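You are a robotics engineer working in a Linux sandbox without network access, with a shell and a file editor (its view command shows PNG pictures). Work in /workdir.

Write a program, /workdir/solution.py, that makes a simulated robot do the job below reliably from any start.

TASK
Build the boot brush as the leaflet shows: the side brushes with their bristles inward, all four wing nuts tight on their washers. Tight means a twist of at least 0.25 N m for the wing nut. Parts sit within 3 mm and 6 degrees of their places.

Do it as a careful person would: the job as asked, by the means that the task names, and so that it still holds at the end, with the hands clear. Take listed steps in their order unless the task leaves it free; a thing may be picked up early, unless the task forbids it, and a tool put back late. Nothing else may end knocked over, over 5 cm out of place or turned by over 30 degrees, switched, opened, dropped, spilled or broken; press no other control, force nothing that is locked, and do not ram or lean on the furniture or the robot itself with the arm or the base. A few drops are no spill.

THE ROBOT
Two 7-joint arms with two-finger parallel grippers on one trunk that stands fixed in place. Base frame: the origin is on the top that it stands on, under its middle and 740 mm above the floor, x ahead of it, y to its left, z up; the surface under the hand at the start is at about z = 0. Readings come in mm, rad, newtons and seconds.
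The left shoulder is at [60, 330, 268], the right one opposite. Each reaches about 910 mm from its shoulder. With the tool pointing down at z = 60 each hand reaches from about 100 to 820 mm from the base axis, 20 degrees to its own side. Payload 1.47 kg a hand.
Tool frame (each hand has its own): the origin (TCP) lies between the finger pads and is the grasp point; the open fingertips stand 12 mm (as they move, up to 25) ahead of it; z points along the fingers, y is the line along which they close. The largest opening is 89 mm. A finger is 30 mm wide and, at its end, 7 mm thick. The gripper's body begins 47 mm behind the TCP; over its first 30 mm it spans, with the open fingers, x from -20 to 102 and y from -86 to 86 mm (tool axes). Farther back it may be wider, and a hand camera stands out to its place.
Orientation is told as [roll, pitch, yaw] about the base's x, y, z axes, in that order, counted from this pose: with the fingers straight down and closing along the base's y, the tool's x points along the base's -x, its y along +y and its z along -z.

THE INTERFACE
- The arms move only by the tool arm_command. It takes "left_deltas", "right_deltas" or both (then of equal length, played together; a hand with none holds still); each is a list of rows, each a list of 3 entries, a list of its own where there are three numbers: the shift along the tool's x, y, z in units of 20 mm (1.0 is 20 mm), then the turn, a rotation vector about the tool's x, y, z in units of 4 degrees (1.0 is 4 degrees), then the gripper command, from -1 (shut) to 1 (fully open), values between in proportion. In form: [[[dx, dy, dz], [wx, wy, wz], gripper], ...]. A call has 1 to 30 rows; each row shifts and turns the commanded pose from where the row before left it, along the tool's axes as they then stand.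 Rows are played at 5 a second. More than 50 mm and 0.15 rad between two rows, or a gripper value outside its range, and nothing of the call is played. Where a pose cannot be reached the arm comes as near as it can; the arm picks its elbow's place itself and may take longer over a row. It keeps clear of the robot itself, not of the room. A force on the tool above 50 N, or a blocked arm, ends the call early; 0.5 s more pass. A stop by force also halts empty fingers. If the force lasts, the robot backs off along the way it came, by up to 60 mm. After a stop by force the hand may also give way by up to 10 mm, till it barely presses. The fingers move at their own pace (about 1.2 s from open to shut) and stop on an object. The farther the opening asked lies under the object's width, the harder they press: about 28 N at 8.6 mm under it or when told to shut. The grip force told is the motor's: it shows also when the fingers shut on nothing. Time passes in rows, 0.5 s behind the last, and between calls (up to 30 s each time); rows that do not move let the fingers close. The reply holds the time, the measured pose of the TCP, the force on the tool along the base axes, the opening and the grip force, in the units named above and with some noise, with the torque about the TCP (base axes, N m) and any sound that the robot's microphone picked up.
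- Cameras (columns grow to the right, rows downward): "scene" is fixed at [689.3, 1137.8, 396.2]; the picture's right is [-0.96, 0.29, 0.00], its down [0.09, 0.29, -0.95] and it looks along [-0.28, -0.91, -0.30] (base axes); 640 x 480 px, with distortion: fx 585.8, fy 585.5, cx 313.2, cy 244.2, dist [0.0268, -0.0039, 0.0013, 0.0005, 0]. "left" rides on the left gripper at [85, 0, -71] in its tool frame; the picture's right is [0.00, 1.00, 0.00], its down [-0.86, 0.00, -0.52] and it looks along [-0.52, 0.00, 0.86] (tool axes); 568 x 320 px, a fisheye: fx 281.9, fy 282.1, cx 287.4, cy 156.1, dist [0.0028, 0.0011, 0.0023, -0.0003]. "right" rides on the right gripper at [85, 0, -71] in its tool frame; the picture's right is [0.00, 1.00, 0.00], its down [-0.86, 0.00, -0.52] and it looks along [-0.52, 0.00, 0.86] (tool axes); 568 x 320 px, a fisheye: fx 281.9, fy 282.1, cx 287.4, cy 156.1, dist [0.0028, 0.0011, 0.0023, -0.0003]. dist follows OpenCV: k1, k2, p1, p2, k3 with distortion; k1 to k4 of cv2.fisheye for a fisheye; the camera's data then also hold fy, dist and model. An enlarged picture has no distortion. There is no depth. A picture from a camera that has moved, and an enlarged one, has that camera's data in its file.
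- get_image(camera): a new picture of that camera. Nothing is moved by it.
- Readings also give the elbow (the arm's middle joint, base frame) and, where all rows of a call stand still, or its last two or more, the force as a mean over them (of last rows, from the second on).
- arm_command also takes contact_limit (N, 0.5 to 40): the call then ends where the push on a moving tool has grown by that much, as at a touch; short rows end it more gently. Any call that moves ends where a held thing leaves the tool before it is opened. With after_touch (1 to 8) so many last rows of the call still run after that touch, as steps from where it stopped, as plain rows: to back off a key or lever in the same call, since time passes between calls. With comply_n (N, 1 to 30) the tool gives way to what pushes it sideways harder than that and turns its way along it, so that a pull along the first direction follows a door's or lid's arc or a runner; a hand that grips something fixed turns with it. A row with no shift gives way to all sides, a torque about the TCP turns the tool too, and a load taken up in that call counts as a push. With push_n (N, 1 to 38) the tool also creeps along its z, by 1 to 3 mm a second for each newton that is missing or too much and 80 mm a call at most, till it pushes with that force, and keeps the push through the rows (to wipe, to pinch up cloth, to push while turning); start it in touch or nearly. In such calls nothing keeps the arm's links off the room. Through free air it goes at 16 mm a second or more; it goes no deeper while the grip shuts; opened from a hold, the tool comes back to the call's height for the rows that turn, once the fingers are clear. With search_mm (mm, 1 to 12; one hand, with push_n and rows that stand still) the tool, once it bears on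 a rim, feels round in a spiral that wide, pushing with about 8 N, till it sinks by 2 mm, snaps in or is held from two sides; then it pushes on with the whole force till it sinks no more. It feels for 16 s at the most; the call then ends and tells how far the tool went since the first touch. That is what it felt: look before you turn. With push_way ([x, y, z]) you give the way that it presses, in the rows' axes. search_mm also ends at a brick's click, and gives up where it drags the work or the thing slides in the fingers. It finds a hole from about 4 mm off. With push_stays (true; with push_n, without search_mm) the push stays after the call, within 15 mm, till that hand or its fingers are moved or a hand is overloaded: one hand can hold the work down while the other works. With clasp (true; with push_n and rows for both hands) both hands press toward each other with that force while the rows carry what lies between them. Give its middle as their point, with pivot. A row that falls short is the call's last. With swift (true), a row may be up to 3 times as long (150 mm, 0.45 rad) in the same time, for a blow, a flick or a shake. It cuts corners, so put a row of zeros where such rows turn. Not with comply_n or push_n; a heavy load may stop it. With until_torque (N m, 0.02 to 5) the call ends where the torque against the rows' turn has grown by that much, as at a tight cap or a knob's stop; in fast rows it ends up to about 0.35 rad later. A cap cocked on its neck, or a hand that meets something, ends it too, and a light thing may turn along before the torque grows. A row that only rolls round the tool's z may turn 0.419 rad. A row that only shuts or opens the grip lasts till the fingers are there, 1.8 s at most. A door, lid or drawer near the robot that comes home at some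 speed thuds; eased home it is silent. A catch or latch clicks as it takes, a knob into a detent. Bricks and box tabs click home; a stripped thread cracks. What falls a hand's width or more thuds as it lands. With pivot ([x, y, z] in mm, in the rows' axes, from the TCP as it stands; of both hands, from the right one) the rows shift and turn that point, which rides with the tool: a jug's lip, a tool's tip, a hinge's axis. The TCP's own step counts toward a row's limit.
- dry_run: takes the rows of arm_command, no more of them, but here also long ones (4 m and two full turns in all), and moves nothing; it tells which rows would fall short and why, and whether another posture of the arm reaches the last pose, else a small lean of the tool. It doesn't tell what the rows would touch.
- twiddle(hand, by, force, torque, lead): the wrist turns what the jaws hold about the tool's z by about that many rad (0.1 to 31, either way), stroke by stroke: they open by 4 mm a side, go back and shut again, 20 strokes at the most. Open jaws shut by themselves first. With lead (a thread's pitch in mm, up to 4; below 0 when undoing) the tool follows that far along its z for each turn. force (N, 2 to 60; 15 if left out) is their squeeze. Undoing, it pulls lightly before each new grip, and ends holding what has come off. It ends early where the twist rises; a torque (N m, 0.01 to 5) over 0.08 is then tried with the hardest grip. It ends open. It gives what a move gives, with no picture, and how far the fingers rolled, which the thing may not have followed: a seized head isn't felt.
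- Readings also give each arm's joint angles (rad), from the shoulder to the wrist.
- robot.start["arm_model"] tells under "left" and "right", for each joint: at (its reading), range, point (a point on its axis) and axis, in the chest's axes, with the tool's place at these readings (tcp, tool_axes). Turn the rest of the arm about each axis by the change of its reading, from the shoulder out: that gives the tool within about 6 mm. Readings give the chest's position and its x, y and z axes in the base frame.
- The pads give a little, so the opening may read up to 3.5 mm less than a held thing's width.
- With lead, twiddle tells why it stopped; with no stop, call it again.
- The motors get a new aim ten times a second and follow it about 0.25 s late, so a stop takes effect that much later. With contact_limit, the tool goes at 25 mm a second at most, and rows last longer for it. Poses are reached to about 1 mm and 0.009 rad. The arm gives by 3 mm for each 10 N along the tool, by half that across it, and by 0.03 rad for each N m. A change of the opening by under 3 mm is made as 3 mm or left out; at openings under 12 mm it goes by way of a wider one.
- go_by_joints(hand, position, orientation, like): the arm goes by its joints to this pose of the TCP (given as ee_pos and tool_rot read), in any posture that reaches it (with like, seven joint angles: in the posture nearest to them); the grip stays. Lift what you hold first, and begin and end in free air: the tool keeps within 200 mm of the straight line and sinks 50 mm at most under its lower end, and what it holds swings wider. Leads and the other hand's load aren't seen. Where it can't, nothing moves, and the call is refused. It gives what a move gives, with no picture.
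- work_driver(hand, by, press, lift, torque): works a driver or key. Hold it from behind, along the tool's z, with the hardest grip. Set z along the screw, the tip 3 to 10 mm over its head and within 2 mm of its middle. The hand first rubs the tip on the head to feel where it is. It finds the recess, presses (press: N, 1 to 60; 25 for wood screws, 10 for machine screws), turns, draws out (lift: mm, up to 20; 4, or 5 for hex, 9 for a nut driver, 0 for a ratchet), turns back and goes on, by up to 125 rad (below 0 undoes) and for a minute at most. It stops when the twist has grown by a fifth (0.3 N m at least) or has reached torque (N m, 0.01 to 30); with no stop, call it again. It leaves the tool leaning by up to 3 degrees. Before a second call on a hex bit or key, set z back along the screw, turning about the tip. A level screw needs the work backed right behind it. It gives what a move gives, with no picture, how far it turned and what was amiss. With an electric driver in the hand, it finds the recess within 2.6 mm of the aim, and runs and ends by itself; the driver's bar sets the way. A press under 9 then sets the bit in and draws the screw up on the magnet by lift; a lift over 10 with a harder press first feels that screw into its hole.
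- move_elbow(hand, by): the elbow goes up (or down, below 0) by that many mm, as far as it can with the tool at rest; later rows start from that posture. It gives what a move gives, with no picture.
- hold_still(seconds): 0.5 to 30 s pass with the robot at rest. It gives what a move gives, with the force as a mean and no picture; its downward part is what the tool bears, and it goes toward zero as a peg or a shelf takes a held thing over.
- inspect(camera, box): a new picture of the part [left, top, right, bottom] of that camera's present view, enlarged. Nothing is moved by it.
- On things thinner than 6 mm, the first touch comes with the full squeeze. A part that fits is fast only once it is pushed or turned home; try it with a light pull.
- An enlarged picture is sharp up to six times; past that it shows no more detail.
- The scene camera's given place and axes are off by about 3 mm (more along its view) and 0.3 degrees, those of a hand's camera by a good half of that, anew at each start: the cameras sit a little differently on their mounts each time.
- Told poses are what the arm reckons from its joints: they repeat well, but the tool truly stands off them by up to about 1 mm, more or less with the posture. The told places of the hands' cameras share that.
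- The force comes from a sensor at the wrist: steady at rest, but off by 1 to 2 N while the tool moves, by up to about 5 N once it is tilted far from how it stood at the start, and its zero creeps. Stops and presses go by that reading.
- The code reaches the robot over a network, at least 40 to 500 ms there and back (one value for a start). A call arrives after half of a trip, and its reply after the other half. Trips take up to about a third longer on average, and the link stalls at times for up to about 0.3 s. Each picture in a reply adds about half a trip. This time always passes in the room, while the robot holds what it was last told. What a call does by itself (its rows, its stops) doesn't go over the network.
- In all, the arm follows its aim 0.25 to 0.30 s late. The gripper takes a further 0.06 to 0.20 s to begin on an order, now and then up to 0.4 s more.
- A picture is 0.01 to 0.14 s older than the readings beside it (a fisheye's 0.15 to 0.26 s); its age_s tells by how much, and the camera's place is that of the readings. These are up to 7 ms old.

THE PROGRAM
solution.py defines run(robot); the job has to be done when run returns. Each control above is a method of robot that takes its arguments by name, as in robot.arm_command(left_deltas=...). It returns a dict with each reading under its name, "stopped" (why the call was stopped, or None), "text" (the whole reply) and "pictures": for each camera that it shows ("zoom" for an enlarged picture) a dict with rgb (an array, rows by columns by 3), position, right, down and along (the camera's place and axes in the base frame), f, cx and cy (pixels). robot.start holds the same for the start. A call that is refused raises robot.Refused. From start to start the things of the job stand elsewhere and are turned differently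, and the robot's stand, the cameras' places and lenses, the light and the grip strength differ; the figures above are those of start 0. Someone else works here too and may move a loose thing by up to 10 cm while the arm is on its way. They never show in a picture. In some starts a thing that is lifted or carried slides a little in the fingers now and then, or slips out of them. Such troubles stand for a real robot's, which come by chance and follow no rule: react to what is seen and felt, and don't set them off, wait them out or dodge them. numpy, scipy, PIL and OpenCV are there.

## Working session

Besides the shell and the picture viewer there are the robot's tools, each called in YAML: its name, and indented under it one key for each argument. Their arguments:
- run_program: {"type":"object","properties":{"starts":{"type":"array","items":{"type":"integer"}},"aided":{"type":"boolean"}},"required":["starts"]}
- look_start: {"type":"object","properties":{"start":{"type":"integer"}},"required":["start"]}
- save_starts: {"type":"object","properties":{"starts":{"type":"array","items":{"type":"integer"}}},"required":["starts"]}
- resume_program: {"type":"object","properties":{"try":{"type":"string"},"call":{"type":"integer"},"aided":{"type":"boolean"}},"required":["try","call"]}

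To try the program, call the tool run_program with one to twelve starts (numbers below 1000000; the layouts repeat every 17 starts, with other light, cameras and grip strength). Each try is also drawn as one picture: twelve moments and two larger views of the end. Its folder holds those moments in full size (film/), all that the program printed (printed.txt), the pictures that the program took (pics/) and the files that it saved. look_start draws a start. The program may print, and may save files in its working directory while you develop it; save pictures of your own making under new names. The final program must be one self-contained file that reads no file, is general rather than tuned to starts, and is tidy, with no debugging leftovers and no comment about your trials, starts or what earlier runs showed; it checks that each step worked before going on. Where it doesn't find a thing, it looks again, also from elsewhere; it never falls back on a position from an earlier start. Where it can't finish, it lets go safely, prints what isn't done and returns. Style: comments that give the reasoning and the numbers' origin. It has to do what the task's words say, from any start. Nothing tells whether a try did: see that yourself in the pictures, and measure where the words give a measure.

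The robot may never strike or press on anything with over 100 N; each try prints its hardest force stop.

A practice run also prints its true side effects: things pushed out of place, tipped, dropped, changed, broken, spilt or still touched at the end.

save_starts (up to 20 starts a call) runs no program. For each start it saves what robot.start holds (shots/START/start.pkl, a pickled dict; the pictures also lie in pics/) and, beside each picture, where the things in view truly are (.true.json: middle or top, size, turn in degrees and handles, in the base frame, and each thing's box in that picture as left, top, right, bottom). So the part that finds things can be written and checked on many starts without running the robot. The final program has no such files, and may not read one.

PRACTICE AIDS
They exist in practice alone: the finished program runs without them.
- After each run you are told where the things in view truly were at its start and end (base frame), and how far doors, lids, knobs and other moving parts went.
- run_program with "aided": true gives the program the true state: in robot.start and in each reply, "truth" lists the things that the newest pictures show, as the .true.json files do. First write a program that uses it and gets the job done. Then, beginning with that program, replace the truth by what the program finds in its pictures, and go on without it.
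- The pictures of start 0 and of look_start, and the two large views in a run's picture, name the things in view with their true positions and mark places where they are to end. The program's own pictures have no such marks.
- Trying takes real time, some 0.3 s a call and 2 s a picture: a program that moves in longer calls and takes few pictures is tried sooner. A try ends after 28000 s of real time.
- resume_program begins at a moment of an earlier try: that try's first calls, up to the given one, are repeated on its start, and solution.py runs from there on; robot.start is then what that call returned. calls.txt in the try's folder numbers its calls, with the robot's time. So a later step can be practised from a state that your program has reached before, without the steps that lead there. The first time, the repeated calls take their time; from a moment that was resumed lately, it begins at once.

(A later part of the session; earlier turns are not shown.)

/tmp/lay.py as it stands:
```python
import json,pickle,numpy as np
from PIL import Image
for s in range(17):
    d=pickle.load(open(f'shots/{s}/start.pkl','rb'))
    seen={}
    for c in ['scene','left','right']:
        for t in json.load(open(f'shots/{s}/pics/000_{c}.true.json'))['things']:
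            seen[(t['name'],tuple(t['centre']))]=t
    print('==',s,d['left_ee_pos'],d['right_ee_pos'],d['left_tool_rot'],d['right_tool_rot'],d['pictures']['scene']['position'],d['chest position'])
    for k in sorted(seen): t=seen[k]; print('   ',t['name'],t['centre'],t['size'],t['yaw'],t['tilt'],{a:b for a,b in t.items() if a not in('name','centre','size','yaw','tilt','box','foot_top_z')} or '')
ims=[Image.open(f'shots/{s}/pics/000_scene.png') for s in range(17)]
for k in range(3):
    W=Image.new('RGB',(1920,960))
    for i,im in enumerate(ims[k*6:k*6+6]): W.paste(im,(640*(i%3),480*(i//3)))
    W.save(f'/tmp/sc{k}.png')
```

View /tmp/sc0.png

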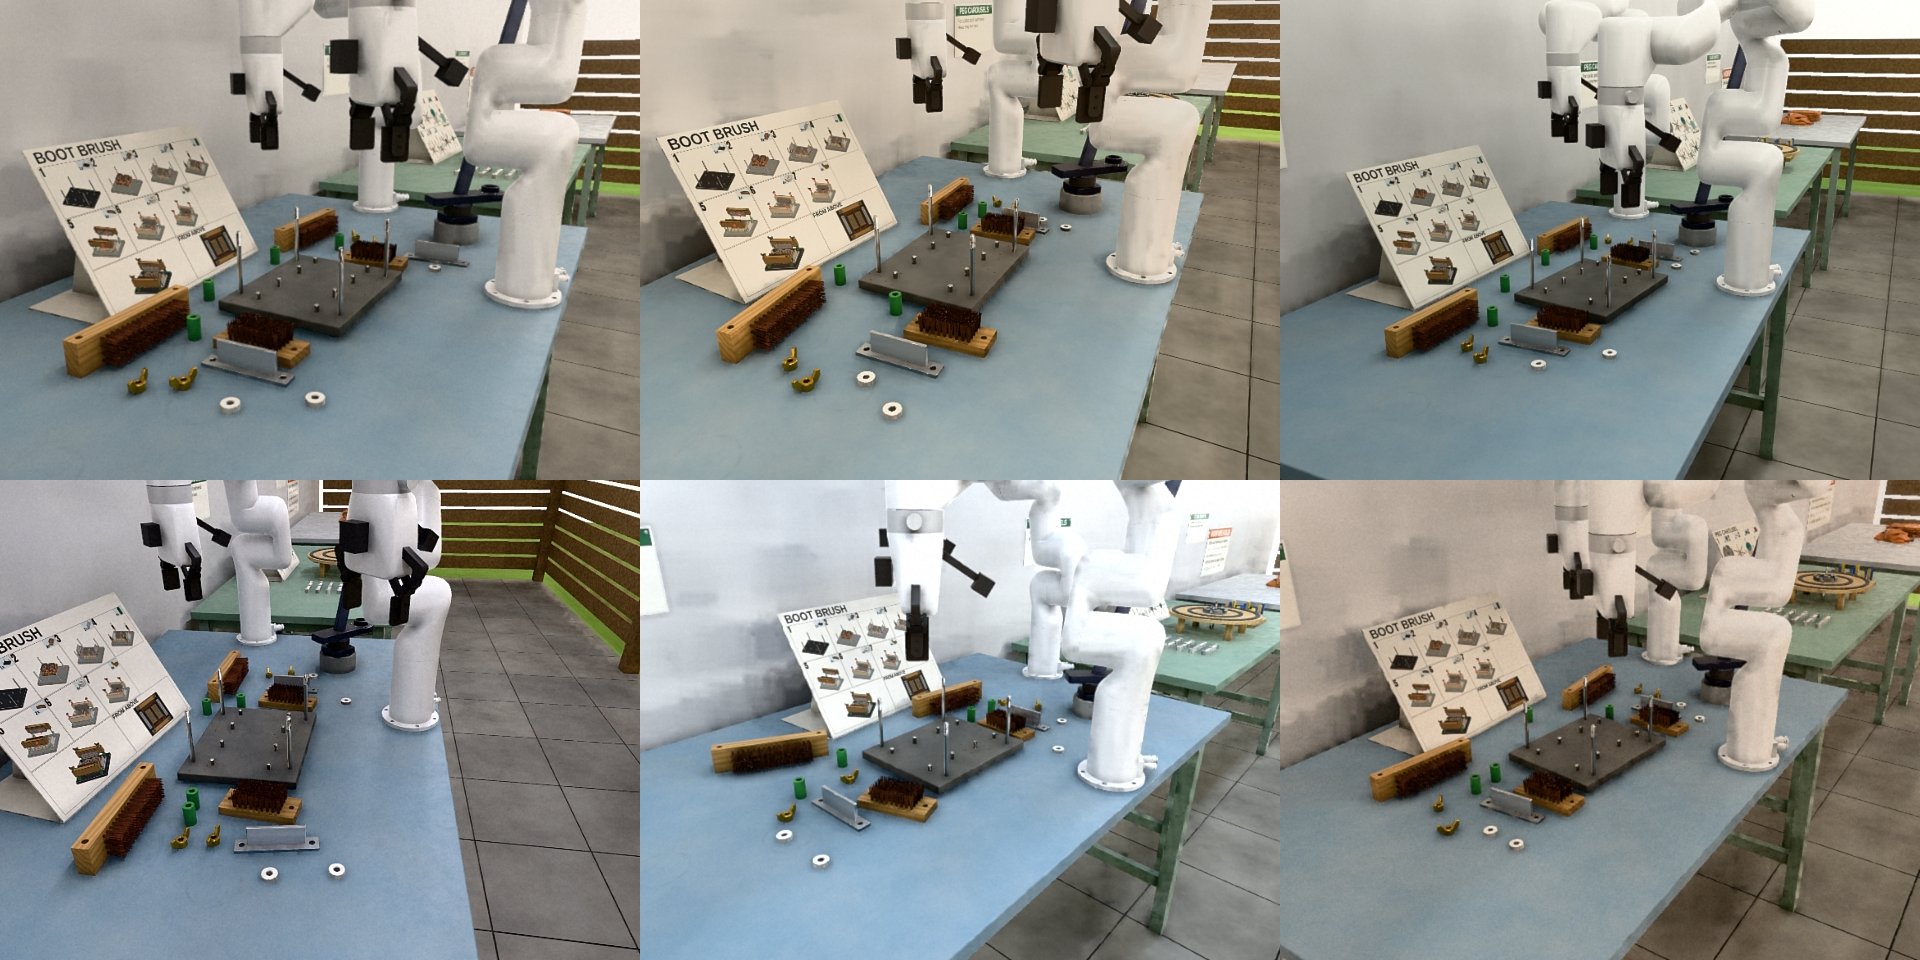

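```bash
cd /workdir; python3 /tmp/lay.py | tail -n +150 ; cat > solution.py <<'E'
import numpy as np
def run(robot):
    print(robot.start.keys())
    print(robot.start.get('truth'))
    for box in ([20,120,260,300],[30,140,140,222],[110,130,220,212],[60,195,170,277],[130,180,240,262],[100,230,200,305],[170,210,260,278],[210,200,410,350],[50,270,210,400],[190,300,330,420],[260,200,480,290]):
        r=robot.inspect(camera='scene',box=box)
    print(r['text'])
    print({k:(v if k!='rgb' else v.shape) for k,v in r['pictures']['zoom'].items()})
    for box in ([190,90,310,210],[60,120,400,320],[180,190,400,320]):
        r=robot.inspect(camera='right',box=box)
    print({k:(v if k!='rgb' else v.shape) for k,v in r['pictures']['zoom'].items()})
    r=robot.arm_command(left_deltas=[[[0,0,0],[0,0,0],1]])
    print(r['text'], r.keys(), r['pictures'].keys())
    print(dir(robot))
E
```

```text
    thick washer [143.0, 184.0, 4.0] [24.0, 23.0, 8.0] -115.0 0 
    thick washer [598.0, 570.0, 4.0] [24.0, 23.0, 8.0] -166.0 0 
    thick washer [608.0, 330.0, 4.0] [24.0, 23.0, 8.0] -112.0 0 
    wing nut [683.0, 497.0, 11.0] [40.0, 18.0, 22.0] -115.0 0 
== 9 [324.7, 471.7, 306.3] [462.1, 4.6, 335.7] [-0.002, 0.0, 0.0] [0.0, 0.0, 0.002] [-545.2  -72.8  388.9] [-0.0, -0.0, 268.0]
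    boot brush base [393.0, 238.0, 66.0] [270.0, 220.0, 131.0] -134.0 0 
    green spacer [232.0, 58.0, 18.0] [20.0, 19.0, 36.0] -109.0 0 
    green spacer [302.0, 77.0, 18.0] [20.0, 19.0, 36.0] -136.0 0 
    green spacer [615.0, 300.0, 18.0] [20.0, 19.0, 36.0] -110.0 0 
    green spacer [653.0, 345.0, 18.0] [20.0, 19.0, 36.0] -132.0 0 
    mud scraper [142.0, 120.0, 20.0] [26.0, 130.0, 40.0] -138.0 0 
    mud scraper [583.0, 442.0, 20.0] [26.0, 130.0, 40.0] -131.0 0 
    side brush [322.0, -53.0, 25.0] [220.0, 55.0, 50.0] 45.0 0 
    side brush [733.0, 289.0, 25.0] [220.0, 55.0, 50.0] 50.0 0 
    sole brush [182.0, 194.0, 22.0] [54.0, 130.0, 43.0] -136.0 0 
    sole brush [507.0, 414.0, 22.0] [54.0, 130.0, 43.0] -129.0 0 
    thick washer [25.0, 166.0, 4.0] [24.0, 23.0, 8.0] -143.0 0 
    thick washer [74.0, 48.0, 4.0] [24.0, 23.0, 8.0] -136.0 0 
    thick washer [513.0, 506.0, 4.0] [24.0, 23.0, 8.0] -136.0 0 
    thick washer [620.0, 555.0, 4.0] [24.0, 23.0, 8.0] -103.0 0 
    wing nut [651.0, 470.0, 11.0] [40.0, 18.0, 22.0] -127.0 0 
== 10 [374.9, 519.9, 313.0] [386.9, 61.8, 324.5] [0.0, 0.0, 0.0] [0.0, 0.0, 0.0] [ 846.7 1146.3  352.5] [-0.0, 0.0, 268.0]
    boot brush base [382.0, 253.0, 66.0] [270.0, 220.0, 131.0] -126.0 0 
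    green spacer [307.0, 9.0, 18.0] [20.0, 19.0, 36.0] -136.0 0 
    green spacer [335.0, 41.0, 18.0] [20.0, 19.0, 36.0] -120.0 0 
    green spacer [617.0, 313.0, 18.0] [20.0, 19.0, 36.0] -126.0 0 
    green spacer [627.0, 219.0, 18.0] [20.0, 19.0, 36.0] -127.0 0 
    mud scraper [139.0, 102.0, 20.0] [26.0, 130.0, 40.0] -133.0 0 
    mud scraper [578.0, 445.0, 20.0] [26.0, 130.0, 40.0] -135.0 0 
    side brush [322.0, -53.0, 25.0] [220.0, 55.0, 50.0] 45.0 0 
    side brush [743.0, 303.0, 25.0] [220.0, 55.0, 50.0] 57.0 0 
    sole brush [241.0, 117.0, 22.0] [54.0, 130.0, 43.0] -137.0 0 
    sole brush [526.0, 401.0, 22.0] [54.0, 130.0, 43.0] -130.0 0 
    thick washer [35.0, 149.0, 4.0] [24.0, 23.0, 8.0] -97.0 0 
    thick washer [236.0, 34.0, 4.0] [24.0, 23.0, 8.0] -126.0 0 
    thick washer [482.0, 549.0, 4.0] [24.0, 23.0, 8.0] -142.0 0 
    thick washer [582.0, 535.0, 4.0] [24.0, 23.0, 8.0] -112.0 0 
    wing nut [716.0, 385.0, 11.0] [40.0, 18.0, 22.0] -145.0 0 
== 11 [357.0, 520.4, 353.7] [461.6, 26.9, 337.1] [0.0, 0.002, 0.0] [0.0, -0.002, -0.002] [ 716.9 1066.7  548.7] [0.2, 0.1, 267.9]
    boot brush base [394.0, 241.0, 66.0] [270.0, 220.0, 131.0] -136.0 0 
    green spacer [282.0, -12.0, 18.0] [20.0, 19.0, 36.0] -106.0 0 
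    green spacer [321.0, 35.0, 18.0] [20.0, 19.0, 36.0] -132.0 0 
    green spacer [597.0, 321.0, 18.0] [20.0, 19.0, 36.0] -153.0 0 
    green spacer [643.0, 387.0, 18.0] [20.0, 19.0, 36.0] -143.0 0 
    mud scraper [146.0, 100.0, 20.0] [26.0, 130.0, 40.0] -137.0 0 
    mud scraper [554.0, 466.0, 20.0] [26.0, 130.0, 40.0] -140.0 0 
    side brush [388.0, -27.0, 25.0] [220.0, 55.0, 50.0] 39.0 0 
    side brush [634.0, 219.0, 25.0] [220.0, 55.0, 50.0] 48.0 0 
    sole brush [196.0, 142.0, 22.0] [54.0, 130.0, 43.0] -132.0 0 
    sole brush [517.0, 392.0, 22.0] [54.0, 130.0, 43.0] -144.0 0 
    thick washer [122.0, 217.0, 4.0] [24.0, 23.0, 8.0] -124.0 0 
    thick washer [128.0, 0.0, 4.0] [24.0, 23.0, 8.0] -138.0 0 
    thick washer [461.0, 517.0, 4.0] [24.0, 23.0, 8.0] -127.0 0 
    thick washer [542.0, 575.0, 4.0] [24.0, 23.0, 8.0] -141.0 0 
    wing nut [728.0, 366.0, 11.0] [40.0, 18.0, 22.0] -134.0 0 
== 12 [337.5, 413.5, 349.7] [388.1, 51.5, 309.5] [-0.003, 0.002, -0.002] [0.0, -0.002, 0.002] [ 616.  1151.5  341.7] [-0.1, 0.1, 268.1]
    boot brush base [395.0, 249.0, 66.0] [270.0, 220.0, 131.0] -139.0 0 
    green spacer [284.0, 73.0, 18.0] [20.0, 19.0, 36.0] -162.0 0 
    green spacer [319.0, 42.0, 18.0] [20.0, 19.0, 36.0] -107.0 0 
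    green spacer [595.0, 202.0, 18.0] [20.0, 19.0, 36.0] -101.0 0 
    green spacer [607.0, 341.0, 18.0] [20.0, 19.0, 36.0] -115.0 0 
    mud scraper [184.0, 62.0, 20.0] [26.0, 130.0, 40.0] -137.0 0 
    mud scraper [586.0, 449.0, 20.0] [26.0, 130.0, 40.0] -136.0 0 
    side brush [372.0, -86.0, 25.0] [220.0, 55.0, 50.0] 72.0 0 
    side brush [690.0, 314.0, 25.0] [220.0, 55.0, 50.0] 45.0 0 
    sole brush [194.0, 167.0, 22.0] [54.0, 130.0, 43.0] -139.0 0 
    sole brush [507.0, 423.0, 22.0] [54.0, 130.0, 43.0] -130.0 0 
    thick washer [70.0, 165.0, 4.0] [24.0, 23.0, 8.0] -105.0 0 
    thick washer [102.0, 20.0, 4.0] [24.0, 23.0, 8.0] -138.0 0 
    thick washer [494.0, 554.0, 4.0] [24.0, 23.0, 8.0] -116.0 0 
    thick washer [625.0, 509.0, 4.0] [24.0, 23.0, 8.0] -146.0 0 
    wing nut [691.0, 467.0, 11.0] [40.0, 18.0, 22.0] -145.0 0 
== 13 [422.5, 511.6, 283.4] [462.1, 21.0, 289.2] [0.0, 0.0, 0.0] [0.0, 0.0, 0.0] [ 687.3 1146.5  340.5] [0.1, 0.1, 267.8]
    boot brush base [383.0, 248.0, 66.0] [270.0, 220.0, 131.0] -135.0 0 
    green spacer [306.0, 21.0, 18.0] [20.0, 19.0, 36.0] -106.0 0 
    green spacer [447.0, 92.0, 18.0] [20.0, 19.0, 36.0] -136.0 0 
    green spacer [598.0, 197.0, 18.0] [20.0, 19.0, 36.0] -171.0 0 
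    green spacer [601.0, 323.0, 18.0] [20.0, 19.0, 36.0] -132.0 0 
    mud scraper [187.0, 79.0, 20.0] [26.0, 130.0, 40.0] -136.0 0 
    mud scraper [560.0, 457.0, 20.0] [26.0, 130.0, 40.0] -140.0 0 
    side brush [339.0, -43.0, 25.0] [220.0, 55.0, 50.0] 41.0 0 
    side brush [681.0, 325.0, 25.0] [220.0, 55.0, 50.0] 44.0 0 
    sole brush [247.0, 101.0, 22.0] [54.0, 130.0, 43.0] -136.0 0 
    sole brush [519.0, 376.0, 22.0] [54.0, 130.0, 43.0] -131.0 0 
    thick washer [66.0, 162.0, 4.0] [24.0, 23.0, 8.0] -109.0 0 
    thick washer [78.0, 80.0, 4.0] [24.0, 23.0, 8.0] -115.0 0 
    thick washer [559.0, 548.0, 4.0] [24.0, 23.0, 8.0] -134.0 0 
    thick washer [635.0, 396.0, 4.0] [24.0, 23.0, 8.0] -118.0 0 
    wing nut [671.0, 479.0, 11.0] [40.0, 18.0, 22.0] -111.0 0 
== 14 [337.4, 438.9, 354.2] [459.4, 56.4, 263.1] [0.0, 0.0, 0.0] [0.0, 0.0, 0.0] [ 794.  1088.7  409.8] [0.1, -0.1, 267.9]
    boot brush base [383.0, 257.0, 66.0] [270.0, 220.0, 131.0] -136.0 0 
    green spacer [257.0, 74.0, 18.0] [20.0, 19.0, 36.0] -121.0 0 
    green spacer [284.0, 107.0, 18.0] [20.0, 19.0, 36.0] -123.0 0 
    green spacer [552.0, 376.0, 18.0] [20.0, 19.0, 36.0] -130.0 0 
    green spacer [613.0, 336.0, 18.0] [20.0, 19.0, 36.0] -118.0 0 
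    mud scraper [178.0, 76.0, 20.0] [26.0, 130.0, 40.0] -132.0 0 
    mud scraper [562.0, 461.0, 20.0] [26.0, 130.0, 40.0] -129.0 0 
    side brush [382.0, 10.0, 25.0] [220.0, 55.0, 50.0] 43.0 0 
    side brush [679.0, 314.0, 25.0] [220.0, 55.0, 50.0] 45.0 0 
    sole brush [204.0, 167.0, 22.0] [54.0, 130.0, 43.0] -144.0 0 
    sole brush [464.0, 461.0, 22.0] [54.0, 130.0, 43.0] -136.0 0 
    thick washer [41.0, 123.0, 4.0] [24.0, 23.0, 8.0] -128.0 0 
    thick washer [285.0, 28.0, 4.0] [24.0, 23.0, 8.0] -144.0 0 
    thick washer [507.0, 602.0, 4.0] [24.0, 23.0, 8.0] -150.0 0 
    thick washer [600.0, 520.0, 4.0] [24.0, 23.0, 8.0] -108.0 0 
    wing nut [721.0, 450.0, 11.0] [40.0, 18.0, 22.0] -143.0 0 
== 15 [396.4, 498.3, 352.9] [460.9, 43.3, 342.9] [0.0, 0.0, 0.0] [0.002, 0.0, 0.0] [ 754.  1396.8  675.4] [-0.0, 0.1, 268.2]
    boot brush base [396.0, 259.0, 66.0] [270.0, 220.0, 131.0] -131.0 0 
    green spacer [312.0, 25.0, 18.0] [20.0, 19.0, 36.0] -150.0 0 
    green spacer [406.0, 41.0, 18.0] [20.0, 19.0, 36.0] -140.0 0 
    green spacer [571.0, 335.0, 18.0] [20.0, 19.0, 36.0] -126.0 0 
    green spacer [628.0, 343.0, 18.0] [20.0, 19.0, 36.0] -141.0 0 
    mud scraper [193.0, 64.0, 20.0] [26.0, 130.0, 40.0] -136.0 0 
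    mud scraper [574.0, 443.0, 20.0] [26.0, 130.0, 40.0] -142.0 0 
    side brush [299.0, -70.0, 25.0] [220.0, 55.0, 50.0] 44.0 0 
    side brush [608.0, 235.0, 25.0] [220.0, 55.0, 50.0] 43.0 0 
    sole brush [214.0, 140.0, 22.0] [54.0, 130.0, 43.0] -130.0 0 
    sole brush [474.0, 446.0, 22.0] [54.0, 130.0, 43.0] -138.0 0 
    thick washer [102.0, 172.0, 4.0] [24.0, 23.0, 8.0] -148.0 0 
    thick washer [125.0, 69.0, 4.0] [24.0, 23.0, 8.0] -134.0 0 
    thick washer [456.0, 547.0, 4.0] [24.0, 23.0, 8.0] -128.0 0 
    thick washer [500.0, 509.0, 4.0] [24.0, 23.0, 8.0] -96.0 0 
    wing nut [551.0, 379.0, 11.0] [40.0, 18.0, 22.0] -149.0 0 
== 16 [388.7, 491.1, 335.4] [461.8, 25.9, 244.4] [-0.002, -0.002, 0.0] [0.0, 0.0, 0.0] [ 402.  1189.3  353.1] [0.3, 0.0, 267.9]
    boot brush base [407.0, 230.0, 66.0] [270.0, 220.0, 131.0] -135.0 0 
    green spacer [253.0, 92.0, 18.0] [20.0, 19.0, 36.0] -108.0 0 
    green spacer [320.0, 7.0, 18.0] [20.0, 19.0, 36.0] -116.0 0 
    green spacer [588.0, 200.0, 18.0] [20.0, 19.0, 36.0] -139.0 0 
    green spacer [597.0, 380.0, 18.0] [20.0, 19.0, 36.0] -140.0 0 
    mud scraper [180.0, 68.0, 20.0] [26.0, 130.0, 40.0] -128.0 0 
    mud scraper [529.0, 498.0, 20.0] [26.0, 130.0, 40.0] -139.0 0 
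    side brush [379.0, -114.0, 25.0] [220.0, 55.0, 50.0] 80.0 0 
    side brush [689.0, 320.0, 25.0] [220.0, 55.0, 50.0] 49.0 0 
    sole brush [188.0, 164.0, 22.0] [54.0, 130.0, 43.0] -144.0 0 
    sole brush [498.0, 430.0, 22.0] [54.0, 130.0, 43.0] -127.0 0 
    thick washer [77.0, 124.0, 4.0] [24.0, 23.0, 8.0] -169.0 0 
    thick washer [133.0, 32.0, 4.0] [24.0, 23.0, 8.0] -111.0 0 
    thick washer [533.0, 587.0, 4.0] [24.0, 23.0, 8.0] -105.0 0 
    thick washer [572.0, 544.0, 4.0] [24.0, 23.0, 8.0] -160.0 0 
    wing nut [709.0, 462.0, 11.0] [40.0, 18.0, 22.0] -136.0 0 
```

run_program:
  starts: [0]
  aided: true

```text
start 0: the program ran to its end; ended at 4 s after 15 calls; force stops 0; side effects: none; picture: runs/002_start0/film.png
truly, at the start (base frame, mm): boot brush base middle [407.0, 230.0, 66.0], turned -135.0 degrees; sole brush middle [540.0, 398.0, 22.0], turned -136.0 degrees; mud scraper middle [571.0, 452.0, 20.0], turned -132.0 degrees; side brush middle [701.0, 326.0, 25.0], turned 46.0 degrees; sole brush middle [249.0, 109.0, 22.0], turned -129.0 degrees; mud scraper middle [117.0, 125.0, 20.0], turned -133.0 degrees; side brush middle [317.0, -91.0, 25.0], turned 41.0 degrees; green spacer middle [587.0, 189.0, 18.0], turned -129.0 degrees; thick washer middle [506.0, 547.0, 4.0], turned -132.0 degrees; green spacer middle [626.0, 331.0, 18.0], turned -157.0 degrees; thick washer middle [606.0, 528.0, 4.0], turned -127.0 degrees; green spacer middle [435.0, 40.0, 18.0], turned -122.0 degrees; thick washer middle [107.0, 50.0, 4.0], turned -125.0 degrees; green spacer middle [281.0, -5.0, 18.0], turned -111.0 degrees; thick washer middle [145.0, 172.0, 4.0], turned -157.0 degrees; wing nut middle [708.0, 455.0, 11.0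], turned -122.0 degrees
truly, at the end (base frame, mm): boot brush base middle [407.0, 230.0, 66.0], turned -135.0 degrees; sole brush middle [540.0, 398.0, 22.0], turned -136.0 degrees; mud scraper middle [571.0, 452.0, 20.0], turned -132.0 degrees; side brush middle [701.0, 326.0, 25.0], turned 46.0 degrees; sole brush middle [249.0, 109.0, 22.0], turned -129.0 degrees; mud scraper middle [117.0, 125.0, 20.0], turned -133.0 degrees; side brush middle [317.0, -91.0, 25.0], turned 41.0 degrees; green spacer middle [587.0, 189.0, 18.0], turned -129.0 degrees; thick washer middle [506.0, 547.0, 4.0], turned -132.0 degrees; green spacer middle [626.0, 331.0, 18.0], turned -157.0 degrees; thick washer middle [606.0, 528.0, 4.0], turned -127.0 degrees; green spacer middle [435.0, 40.0, 18.0], turned -122.0 degrees; thick washer middle [107.0, 50.0, 4.0], turned -125.0 degrees; green spacer middle [281.0, -5.0, 18.0], turned -111.0 degrees; thick washer middle [145.0, 172.0, 4.0], turned -157.0 degrees; wing nut middle [708.0, 455.0, 11.0], turned -122.0 degrees
8.0]}, {'name': 'wing nut', 'centre': [708.0, 455.0, 11.0], 'size': [40.0, 18.0, 22.0], 'yaw': -122.0, 'tilt': 0, 'foot_top_z': [0.0, 22.0]}]
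2.91 times; it has an f, cx and cy of its own
{'position': array([ 689.3, 1137.8,  396.2]), 'right': array([-0.9561,  0.2929,  0.    ]), 'down': array([ 0.0884,  0.2887, -0.9533]), 'along': array([-0.2792, -0.9115, -0.3019]), 'f': 1707.0, 'cx': 154.9, 'cy': 237.7, 'age_s': 0.072, 'rgb': (480, 640, 3)}
{'position': array([373.9,  70.5, 325.8]), 'right': array([ 3.e-04,  1.e+00, -9.e-04]), 'down': array([8.569e-01, 2.000e-04, 5.155e-01]), 'along': array([ 0.5155, -0.001 , -0.8569]), 'f': 606.4, 'cx': 276.3, 'cy': 35.2, 'age_s': 0.185, 'rgb': (568, 568, 3)}
time_s: 4.4
left_ee_pos: [411.5, 491.4, 298.8]
left_tool_rot: [-0.002, 0.0, 0.002]
left_wrist_force: [0.0, 0.0, -0.1]
left_mean force: [0.0, 0.0, -0.03]
left_torque: [-0.01, 0.01, 0.01]
left_opening: 88.8
left_gripper_force: 0.1
left_joint angles: [-0.82, -0.333, 0.335, 2.154, 0.113, 1.306, 2.611]
left_elbow: [38.8, 283.0, 561.0]
right_ee_pos: [457.5, 68.6, 254.2]
right_tool_rot: [-0.002, 0.002, -0.002]
right_wrist_force: [0.0, 0.0, 0.1]
right_mean force: [0.01, -0.01, 0.06]
right_torque: [0.01, 0.0, 0.0]
right_opening: 88.8
right_gripper_force: 0.2
right_joint angles: [0.723, 0.304, 0.077, 1.578, -0.024, 1.262, -2.339]
right_elbow: [161.0, -236.2, 532.0]
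left joints allow a turn about the tool's z of: [5.934, -0.524]
chest position: [0.1, -0.1, 268.1]
chest axes: [[1.0, 0.0, 0.0], [0.0, 1.0, 0.0], [0.0, 0.0, 1.0]] dict_keys(['stopped', 'text', 'time_s', 'left_ee_pos', 'left_tool_rot', 'left_wrist_force', 'left_mean force', 'left_torque', 'left_opening', 'left_gripper_force', 'left_joint angles', 'left_elbow', 'right_ee_pos', 'right_tool_rot', 'right_wrist_force', 'right_mean force', 'right_torque', 'right_opening', 'right_gripper_force', 'right_joint angles', 'right_elbow', "left joints allow a turn about the tool's z of", 'chest position', 'chest axes', 'truth', 'pictures']) dict_keys([])
['Refused', '__class__', '__copy__', '__deepcopy__', '__delattr__', '__dict__', '__dir__', '__doc__', '__eq__', '__firstlineno__', '__format__', '__ge__', '__getattr__', '__getattribute__', '__getstate__', '__gt__', '__hash__', '__init__', '__init_subclass__', '__le__', '__lt__', '__module__', '__ne__', '__new__', '__reduce__', '__reduce_ex__', '__repr__', '__setattr__', '__sizeof__', '__static_attributes__', '__str__', '__subclasshook__', '__weakref__', '_answer', '_n', 'start']
```

```bash
cd /workdir; ls runs/002_start0 runs/002_start0/*/; cat runs/002_start0/calls.txt; head -c 1500 runs/002_start0/printed.txt; python3 -c "
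from PIL import Image
import glob
f=sorted(glob.glob('runs/002_start0/pics/*zoom*.png'))
print(f)
for k,ff in enumerate([f[1:7],f[7:13]]):
  W=Image.new('RGB',(1920,1100))
  for i,x in enumerate(ff): W.paste(Image.open(x),(640*(i%3),540*(i//3)))
  W.save(f'/tmp/z{k}.png')
"
```

```text
runs/002_start0:
calls.txt
film
film.png
pics
printed.txt
solution.py

runs/002_start0/film/:
00_0s.png
01_0s.png
02_0s.png
03_0s.png
04_0s.png
05_0s.png
06_4s.png
07_4s.png
08_4s.png
09_4s.png
10_4s.png
11_4s.png

runs/002_start0/pics/:
000_left.json
000_left.png
000_right.json
000_right.png
000_scene.json
000_scene.png
001_zoom.json
001_zoom.png
002_zoom.json
002_zoom.png
003_zoom.json
003_zoom.png
004_zoom.json
004_zoom.png
005_zoom.json
005_zoom.png
006_zoom.json
006_zoom.png
007_zoom.json
007_zoom.png
008_zoom.json
008_zoom.png
009_zoom.json
009_zoom.png
010_zoom.json
010_zoom.png
011_zoom.json
011_zoom.png
012_zoom.json
012_zoom.png
013_zoom.json
013_zoom.png
014_zoom.json
014_zoom.png
1 0.1 s inspect
2 0.3 s inspect
3 0.6 s inspect
4 0.9 s inspect
5 1.1 s inspect
6 1.4 s inspect
7 1.6 s inspect
8 1.9 s inspect
9 2.1 s inspect
10 2.4 s inspect
11 2.7 s inspect
12 2.9 s inspect
13 3.2 s inspect
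14 3.4 s inspect
15 4.4 s arm_command
dict_keys(['stopped', 'text', 'time_s', 'left_ee_pos', 'left_tool_rot', 'left_wrist_force', 'left_torque', 'left_opening', 'left_gripper_force', 'left_joint angles', 'left_elbow', 'right_ee_pos', 'right_tool_rot', 'right_wrist_force', 'right_torque', 'right_opening', 'right_gripper_force', 'right_joint angles', 'right_elbow', 'chest position', 'chest axes', 'truth', 'pictures', 'arm_model'])
[{'name': 'boot brush base', 'centre': [407.0, 230.0, 66.0], 'size': [270.0, 220.0, 131.0], 'yaw': -135.0, 'tilt': 0, 'foot_top_z': [0.0, 131.0]}, {'name': 'sole brush', 'centre': [540.0, 398.0, 22.0], 'size': [54.0, 130.0, 43.0], 'yaw': -136.0, 'tilt': 0, 'foot_top_z': [0.0, 43.0]}, {'name': 'mud scraper', 'centre': [571.0, 452.0, 20.0], 'size': [26.0, 130.0, 40.0], 'yaw': -132.0, 'tilt': 0, 'foot_top_z': [0.0, 40.0]}, {'name': 'side brush', 'centre': [701.0, 326.0, 25.0], 'size': [220.0, 55.0, 50.0], 'yaw': 46.0, 'tilt': 0, 'foot_top_z': [0.0, 50.0]}, {'name': 'sole brush', 'centre': [249.0, 109.0, 22.0], 'size': [54.0, 130.0, 43.0], 'yaw': -129.0, 'tilt': 0, 'foot_top_z': [0.0, 43.0]}, {'name': 'mud scraper', 'centre': [117.0, 125.0, 20.0], 'size': [26.0, 130.0, 40.0], 'yaw': -133.0, 'tilt': 0, 'foot_top_z': [0.0, 40.0]}, {'name': 'side brush', 'centre': [317.0, -91.0, 25.0], 'size': [220.0, 55.0, 50.0], 'yaw': 41.0, 'tilt': 0, 'foot_top_z': [0.0, 50.0]}, {'name': 'green spacer', 'centre': [587.0, 189.0, 18.0], 'size': [20.0, 19.0, 36.0], 'yaw': -129.0, 'tilt': 0, 'foot_top_z': [0.0, 3['runs/002_start0/pics/001_zoom.png', 'runs/002_start0/pics/002_zoom.png', 'runs/002_start0/pics/003_zoom.png', 'runs/002_start0/pics/004_zoom.png', 'runs/002_start0/pics/005_zoom.png', 'runs/002_start0/pics/006_zoom.png', 'runs/002_start0/pics/007_zoom.png', 'runs/002_start0/pics/008_zoom.png',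 'runs/002_start0/pics/009_zoom.png', 'runs/002_start0/pics/010_zoom.png', 'runs/002_start0/pics/011_zoom.png', 'runs/002_start0/pics/012_zoom.png', 'runs/002_start0/pics/013_zoom.png', 'runs/002_start0/pics/014_zoom.png']
```

View /tmp/z0.png

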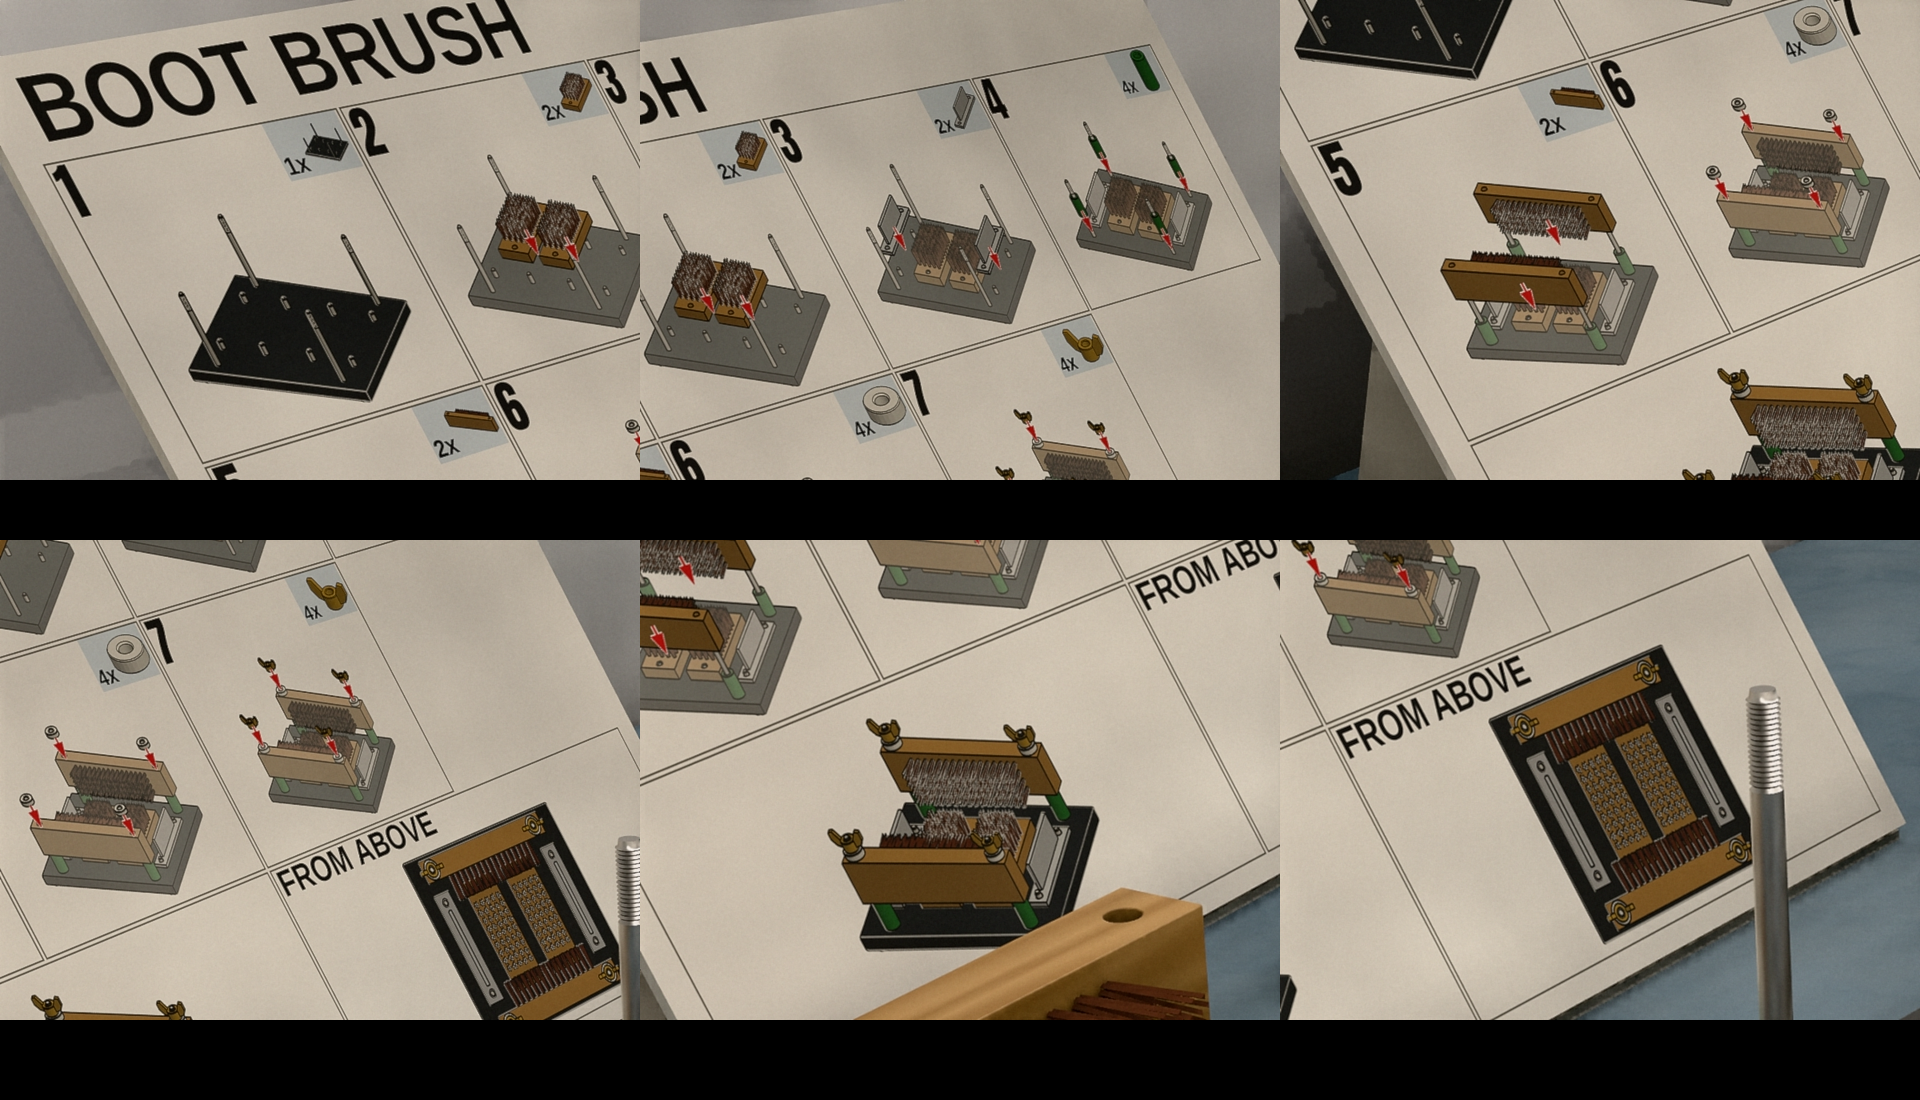

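View /tmp/z1.png

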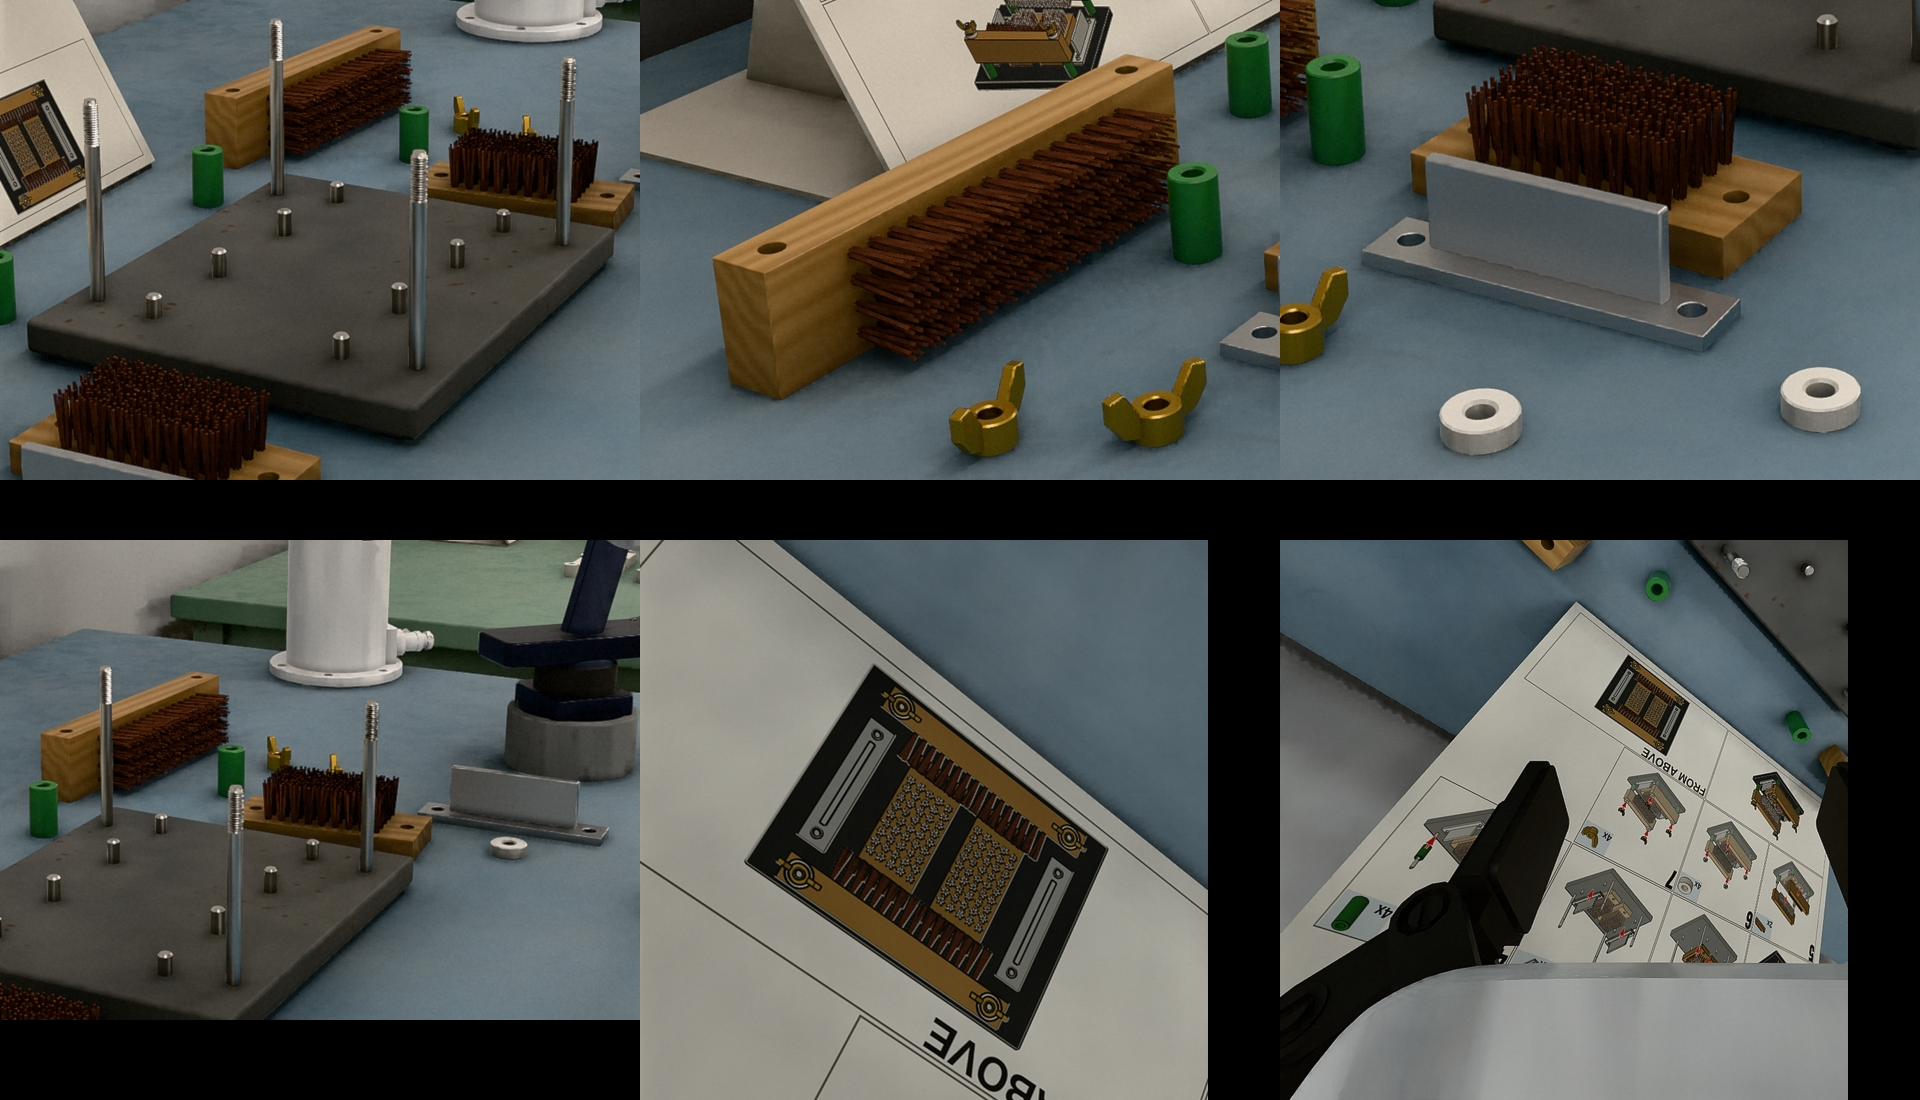

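```bash
cd /workdir; mkdir -p dev; cat > /tmp/c.py <<'E'
import pickle,numpy as np
from scipy.spatial.transform import Rotation as Ro
np.set_printoptions(precision=3,suppress=True)
for s in range(17):
    d=pickle.load(open(f'shots/{s}/start.pkl','rb'))
    for h in ('left','right'):
        m=d['arm_model'][h]; R=np.array(m['tool_axes']).T; p=np.array(d[h+'_ee_pos'])
        c=d['pictures'][h]
        C=R.T@np.array([c['right'],c['down'],c['along']]).T
        C0=np.array([[0,1,0],[-.8566,0,-.516],[-.516,0,.8566]]).T
        print(s,h,R.T@(c['position']-p),np.degrees(Ro.from_matrix(C@C0.T).as_rotvec()),c['f'],c['fy'],c['cx'],c['cy'],c['dist'],c['rgb'].shape, m['point'][0])
E
python3 /tmp/c.py; python3 - <<'E'
from PIL import Image
ims=[Image.open(f'/workdir/shots/{s}/pics/000_left.png') for s in range(17)]
W=Image.new('RGB',(568*3,320*6))
for i,im in enumerate(ims): W.paste(im,(568*(i%3),320*(i//3)))
W.paste(Image.open('/workdir/shots/9/pics/000_scene.png').resize((427,320)),(568*2,320*5))
W.save('/tmp/l.png')
E
```

```text
0 left [ 84.942   0.531 -71.768] [ 0.007 -0.054 -0.046] 281.9 282.1 287.4 156.1 [ 0.003  0.001  0.002 -0.   ] (320, 568, 3) [60.0, 330.0, 0.0]
0 right [ 83.709   1.753 -71.477] [-0.004 -0.053 -0.033] 281.9 282.1 287.4 156.1 [ 0.003  0.001  0.002 -0.   ] (320, 568, 3) [60.0, -330.0, 0.0]
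1 left [ 84.979   0.751 -71.725] [-0.024 -0.037 -0.026] 281.9 282.1 287.4 156.1 [ 0.003  0.001  0.002 -0.   ] (320, 568, 3) [60.0, 330.0, 0.0]
1 right [ 83.329   1.668 -71.167] [-0.019 -0.036 -0.046] 281.9 282.1 287.4 156.1 [ 0.003  0.001  0.002 -0.   ] (320, 568, 3) [60.0, -330.0, 0.0]
2 left [ 85.171   0.497 -71.534] [ 0.05  -0.057 -0.017] 281.9 282.1 287.4 156.1 [ 0.003  0.001  0.002 -0.   ] (320, 568, 3) [60.0, 330.0, 0.0]
2 right [ 83.719   1.368 -71.577] [ 0.051 -0.068 -0.018] 281.9 282.1 287.4 156.1 [ 0.003  0.001  0.002 -0.   ] (320, 568, 3) [60.0, -330.0, 0.0]
3 left [ 85.182   0.425 -71.685] [-0.15  -0.063  0.008] 281.9 282.1 287.4 156.1 [ 0.003  0.001  0.002 -0.   ] (320, 568, 3) [60.0, 330.0, 0.0]
3 right [ 83.637   1.371 -71.175] [-0.155 -0.046  0.029] 281.9 282.1 287.4 156.1 [ 0.003  0.001  0.002 -0.   ] (320, 568, 3) [60.0, -330.0, 0.0]
4 left [ 84.971   0.204 -71.635] [-0.056 -0.072 -0.076] 281.9 282.1 287.4 156.1 [ 0.003  0.001  0.002 -0.   ] (320, 568, 3) [60.0, 330.0, 0.0]
4 right [ 84.744   1.327 -70.547] [-0.051 -0.055 -0.071] 281.9 282.1 287.4 156.1 [ 0.003  0.001  0.002 -0.   ] (320, 568, 3) [60.0, -330.0, 0.0]
5 left [ 85.236   0.239 -71.657] [ 0.    -0.008 -0.006] 281.9 282.1 287.4 156.1 [ 0.003  0.001  0.002 -0.   ] (320, 568, 3) [60.0, 330.0, 0.0]
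5 right [ 83.822   1.705 -71.177] [-0.008 -0.009 -0.034] 281.9 282.1 287.4 156.1 [ 0.003  0.001  0.002 -0.   ] (320, 568, 3) [60.0, -330.0, 0.0]
6 left [ 85.158   0.365 -71.532] [-0.023 -0.079 -0.01 ] 281.9 282.1 287.4 156.1 [ 0.003  0.001  0.002 -0.   ] (320, 568, 3) [60.0, 330.0, 0.0]
6 right [ 83.422   1.355 -71.476] [-0.    -0.097 -0.005] 281.9 282.1 287.4 156.1 [ 0.003  0.001  0.002 -0.   ] (320, 568, 3) [60.0, -330.0, 0.0]
7 left [ 85.186   0.299 -71.717] [ 0.039 -0.055 -0.01 ] 281.9 282.1 287.4 156.1 [ 0.003  0.001  0.002 -0.   ] (320, 568, 3) [60.0, 330.0, 0.0]
7 right [ 83.692   1.636 -71.209] [ 0.046 -0.069 -0.002] 281.9 282.1 287.4 156.1 [ 0.003  0.001  0.002 -0.   ] (320, 568, 3) [60.0, -330.0, 0.0]
8 left [ 84.986   0.594 -71.617] [-0.143  0.058  0.046] 281.9 282.1 287.4 156.1 [ 0.003  0.001  0.002 -0.   ] (320, 568, 3) [60.0, 330.0, 0.0]
8 right [ 83.358   1.529 -71.548] [-0.147  0.073  0.065] 281.9 282.1 287.4 156.1 [ 0.003  0.001  0.002 -0.   ] (320, 568, 3) [60.0, -330.0, 0.0]
9 left [ 84.915   0.239 -72.184] [-0.124 -0.07  -0.036] 281.9 282.1 287.4 156.1 [ 0.003  0.001  0.002 -0.   ] (320, 568, 3) [60.0, 330.0, 0.0]
9 right [ 83.548   1.456 -71.141] [-0.109 -0.066 -0.004] 281.9 282.1 287.4 156.1 [ 0.003  0.001  0.002 -0.   ] (320, 568, 3) [60.0, -330.0, 0.0]
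10 left [ 85.429   0.42  -71.666] [ 0.126 -0.077  0.071] 281.9 282.1 287.4 156.1 [ 0.003  0.001  0.002 -0.   ] (320, 568, 3) [60.0, 330.0, 0.0]
10 right [ 83.686   1.495 -71.216] [ 0.134 -0.084  0.067] 281.9 282.1 287.4 156.1 [ 0.003  0.001  0.002 -0.   ] (320, 568, 3) [60.0, -330.0, 0.0]
11 left [ 84.886   0.668 -71.599] [-0.024 -0.097  0.051] 281.9 282.1 287.4 156.1 [ 0.003  0.001  0.002 -0.   ] (320, 568, 3) [60.0, 330.0, 0.0]
11 right [ 83.709   1.439 -71.409] [-0.027 -0.093  0.086] 281.9 282.1 287.4 156.1 [ 0.003  0.001  0.002 -0.   ] (320, 568, 3) [60.0, -330.0, 0.0]
12 left [ 85.181   0.434 -71.891] [-0.075  0.011  0.119] 281.9 282.1 287.4 156.1 [ 0.003  0.001  0.002 -0.   ] (320, 568, 3) [60.0, 330.0, 0.0]
12 right [ 83.534   1.792 -71.375] [-0.059  0.     0.123] 281.9 282.1 287.4 156.1 [ 0.003  0.001  0.002 -0.   ] (320, 568, 3) [60.0, -330.0, 0.0]
13 left [ 85.036   0.523 -71.658] [-0.046 -0.034 -0.023] 281.9 282.1 287.4 156.1 [ 0.003  0.001  0.002 -0.   ] (320, 568, 3) [60.0, 330.0, 0.0]
13 right [ 83.514   1.519 -71.284] [-0.046 -0.032 -0.03 ] 281.9 282.1 287.4 156.1 [ 0.003  0.001  0.002 -0.   ] (320, 568, 3) [60.0, -330.0, 0.0]
14 left [ 84.864   0.37  -71.724] [ 0.001 -0.144  0.046] 281.9 282.1 287.4 156.1 [ 0.003  0.001  0.002 -0.   ] (320, 568, 3) [60.0, 330.0, 0.0]
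14 right [ 83.606   1.633 -71.292] [-0.013 -0.131  0.047] 281.9 282.1 287.4 156.1 [ 0.003  0.001  0.002 -0.   ] (320, 568, 3) [60.0, -330.0, 0.0]
15 left [ 85.25    0.751 -71.46 ] [ 0.092 -0.145  0.069] 281.9 282.1 287.4 156.1 [ 0.003  0.001  0.002 -0.   ] (320, 568, 3) [60.0, 330.0, 0.0]
15 right [ 83.679   1.443 -71.623] [ 0.098 -0.153  0.072] 281.9 282.1 287.4 156.1 [ 0.003  0.001  0.002 -0.   ] (320, 568, 3) [60.0, -330.0, 0.0]
16 left [ 84.892   0.126 -71.828] [-0.026 -0.006 -0.068] 281.9 282.1 287.4 156.1 [ 0.003  0.001  0.002 -0.   ] (320, 568, 3) [60.0, 330.0, 0.0]
16 right [ 83.321   1.82  -71.676] [-0.027 -0.009 -0.057] 281.9 282.1 287.4 156.1 [ 0.003  0.001  0.002 -0.   ] (320, 568, 3) [60.0, -330.0, 0.0]
```

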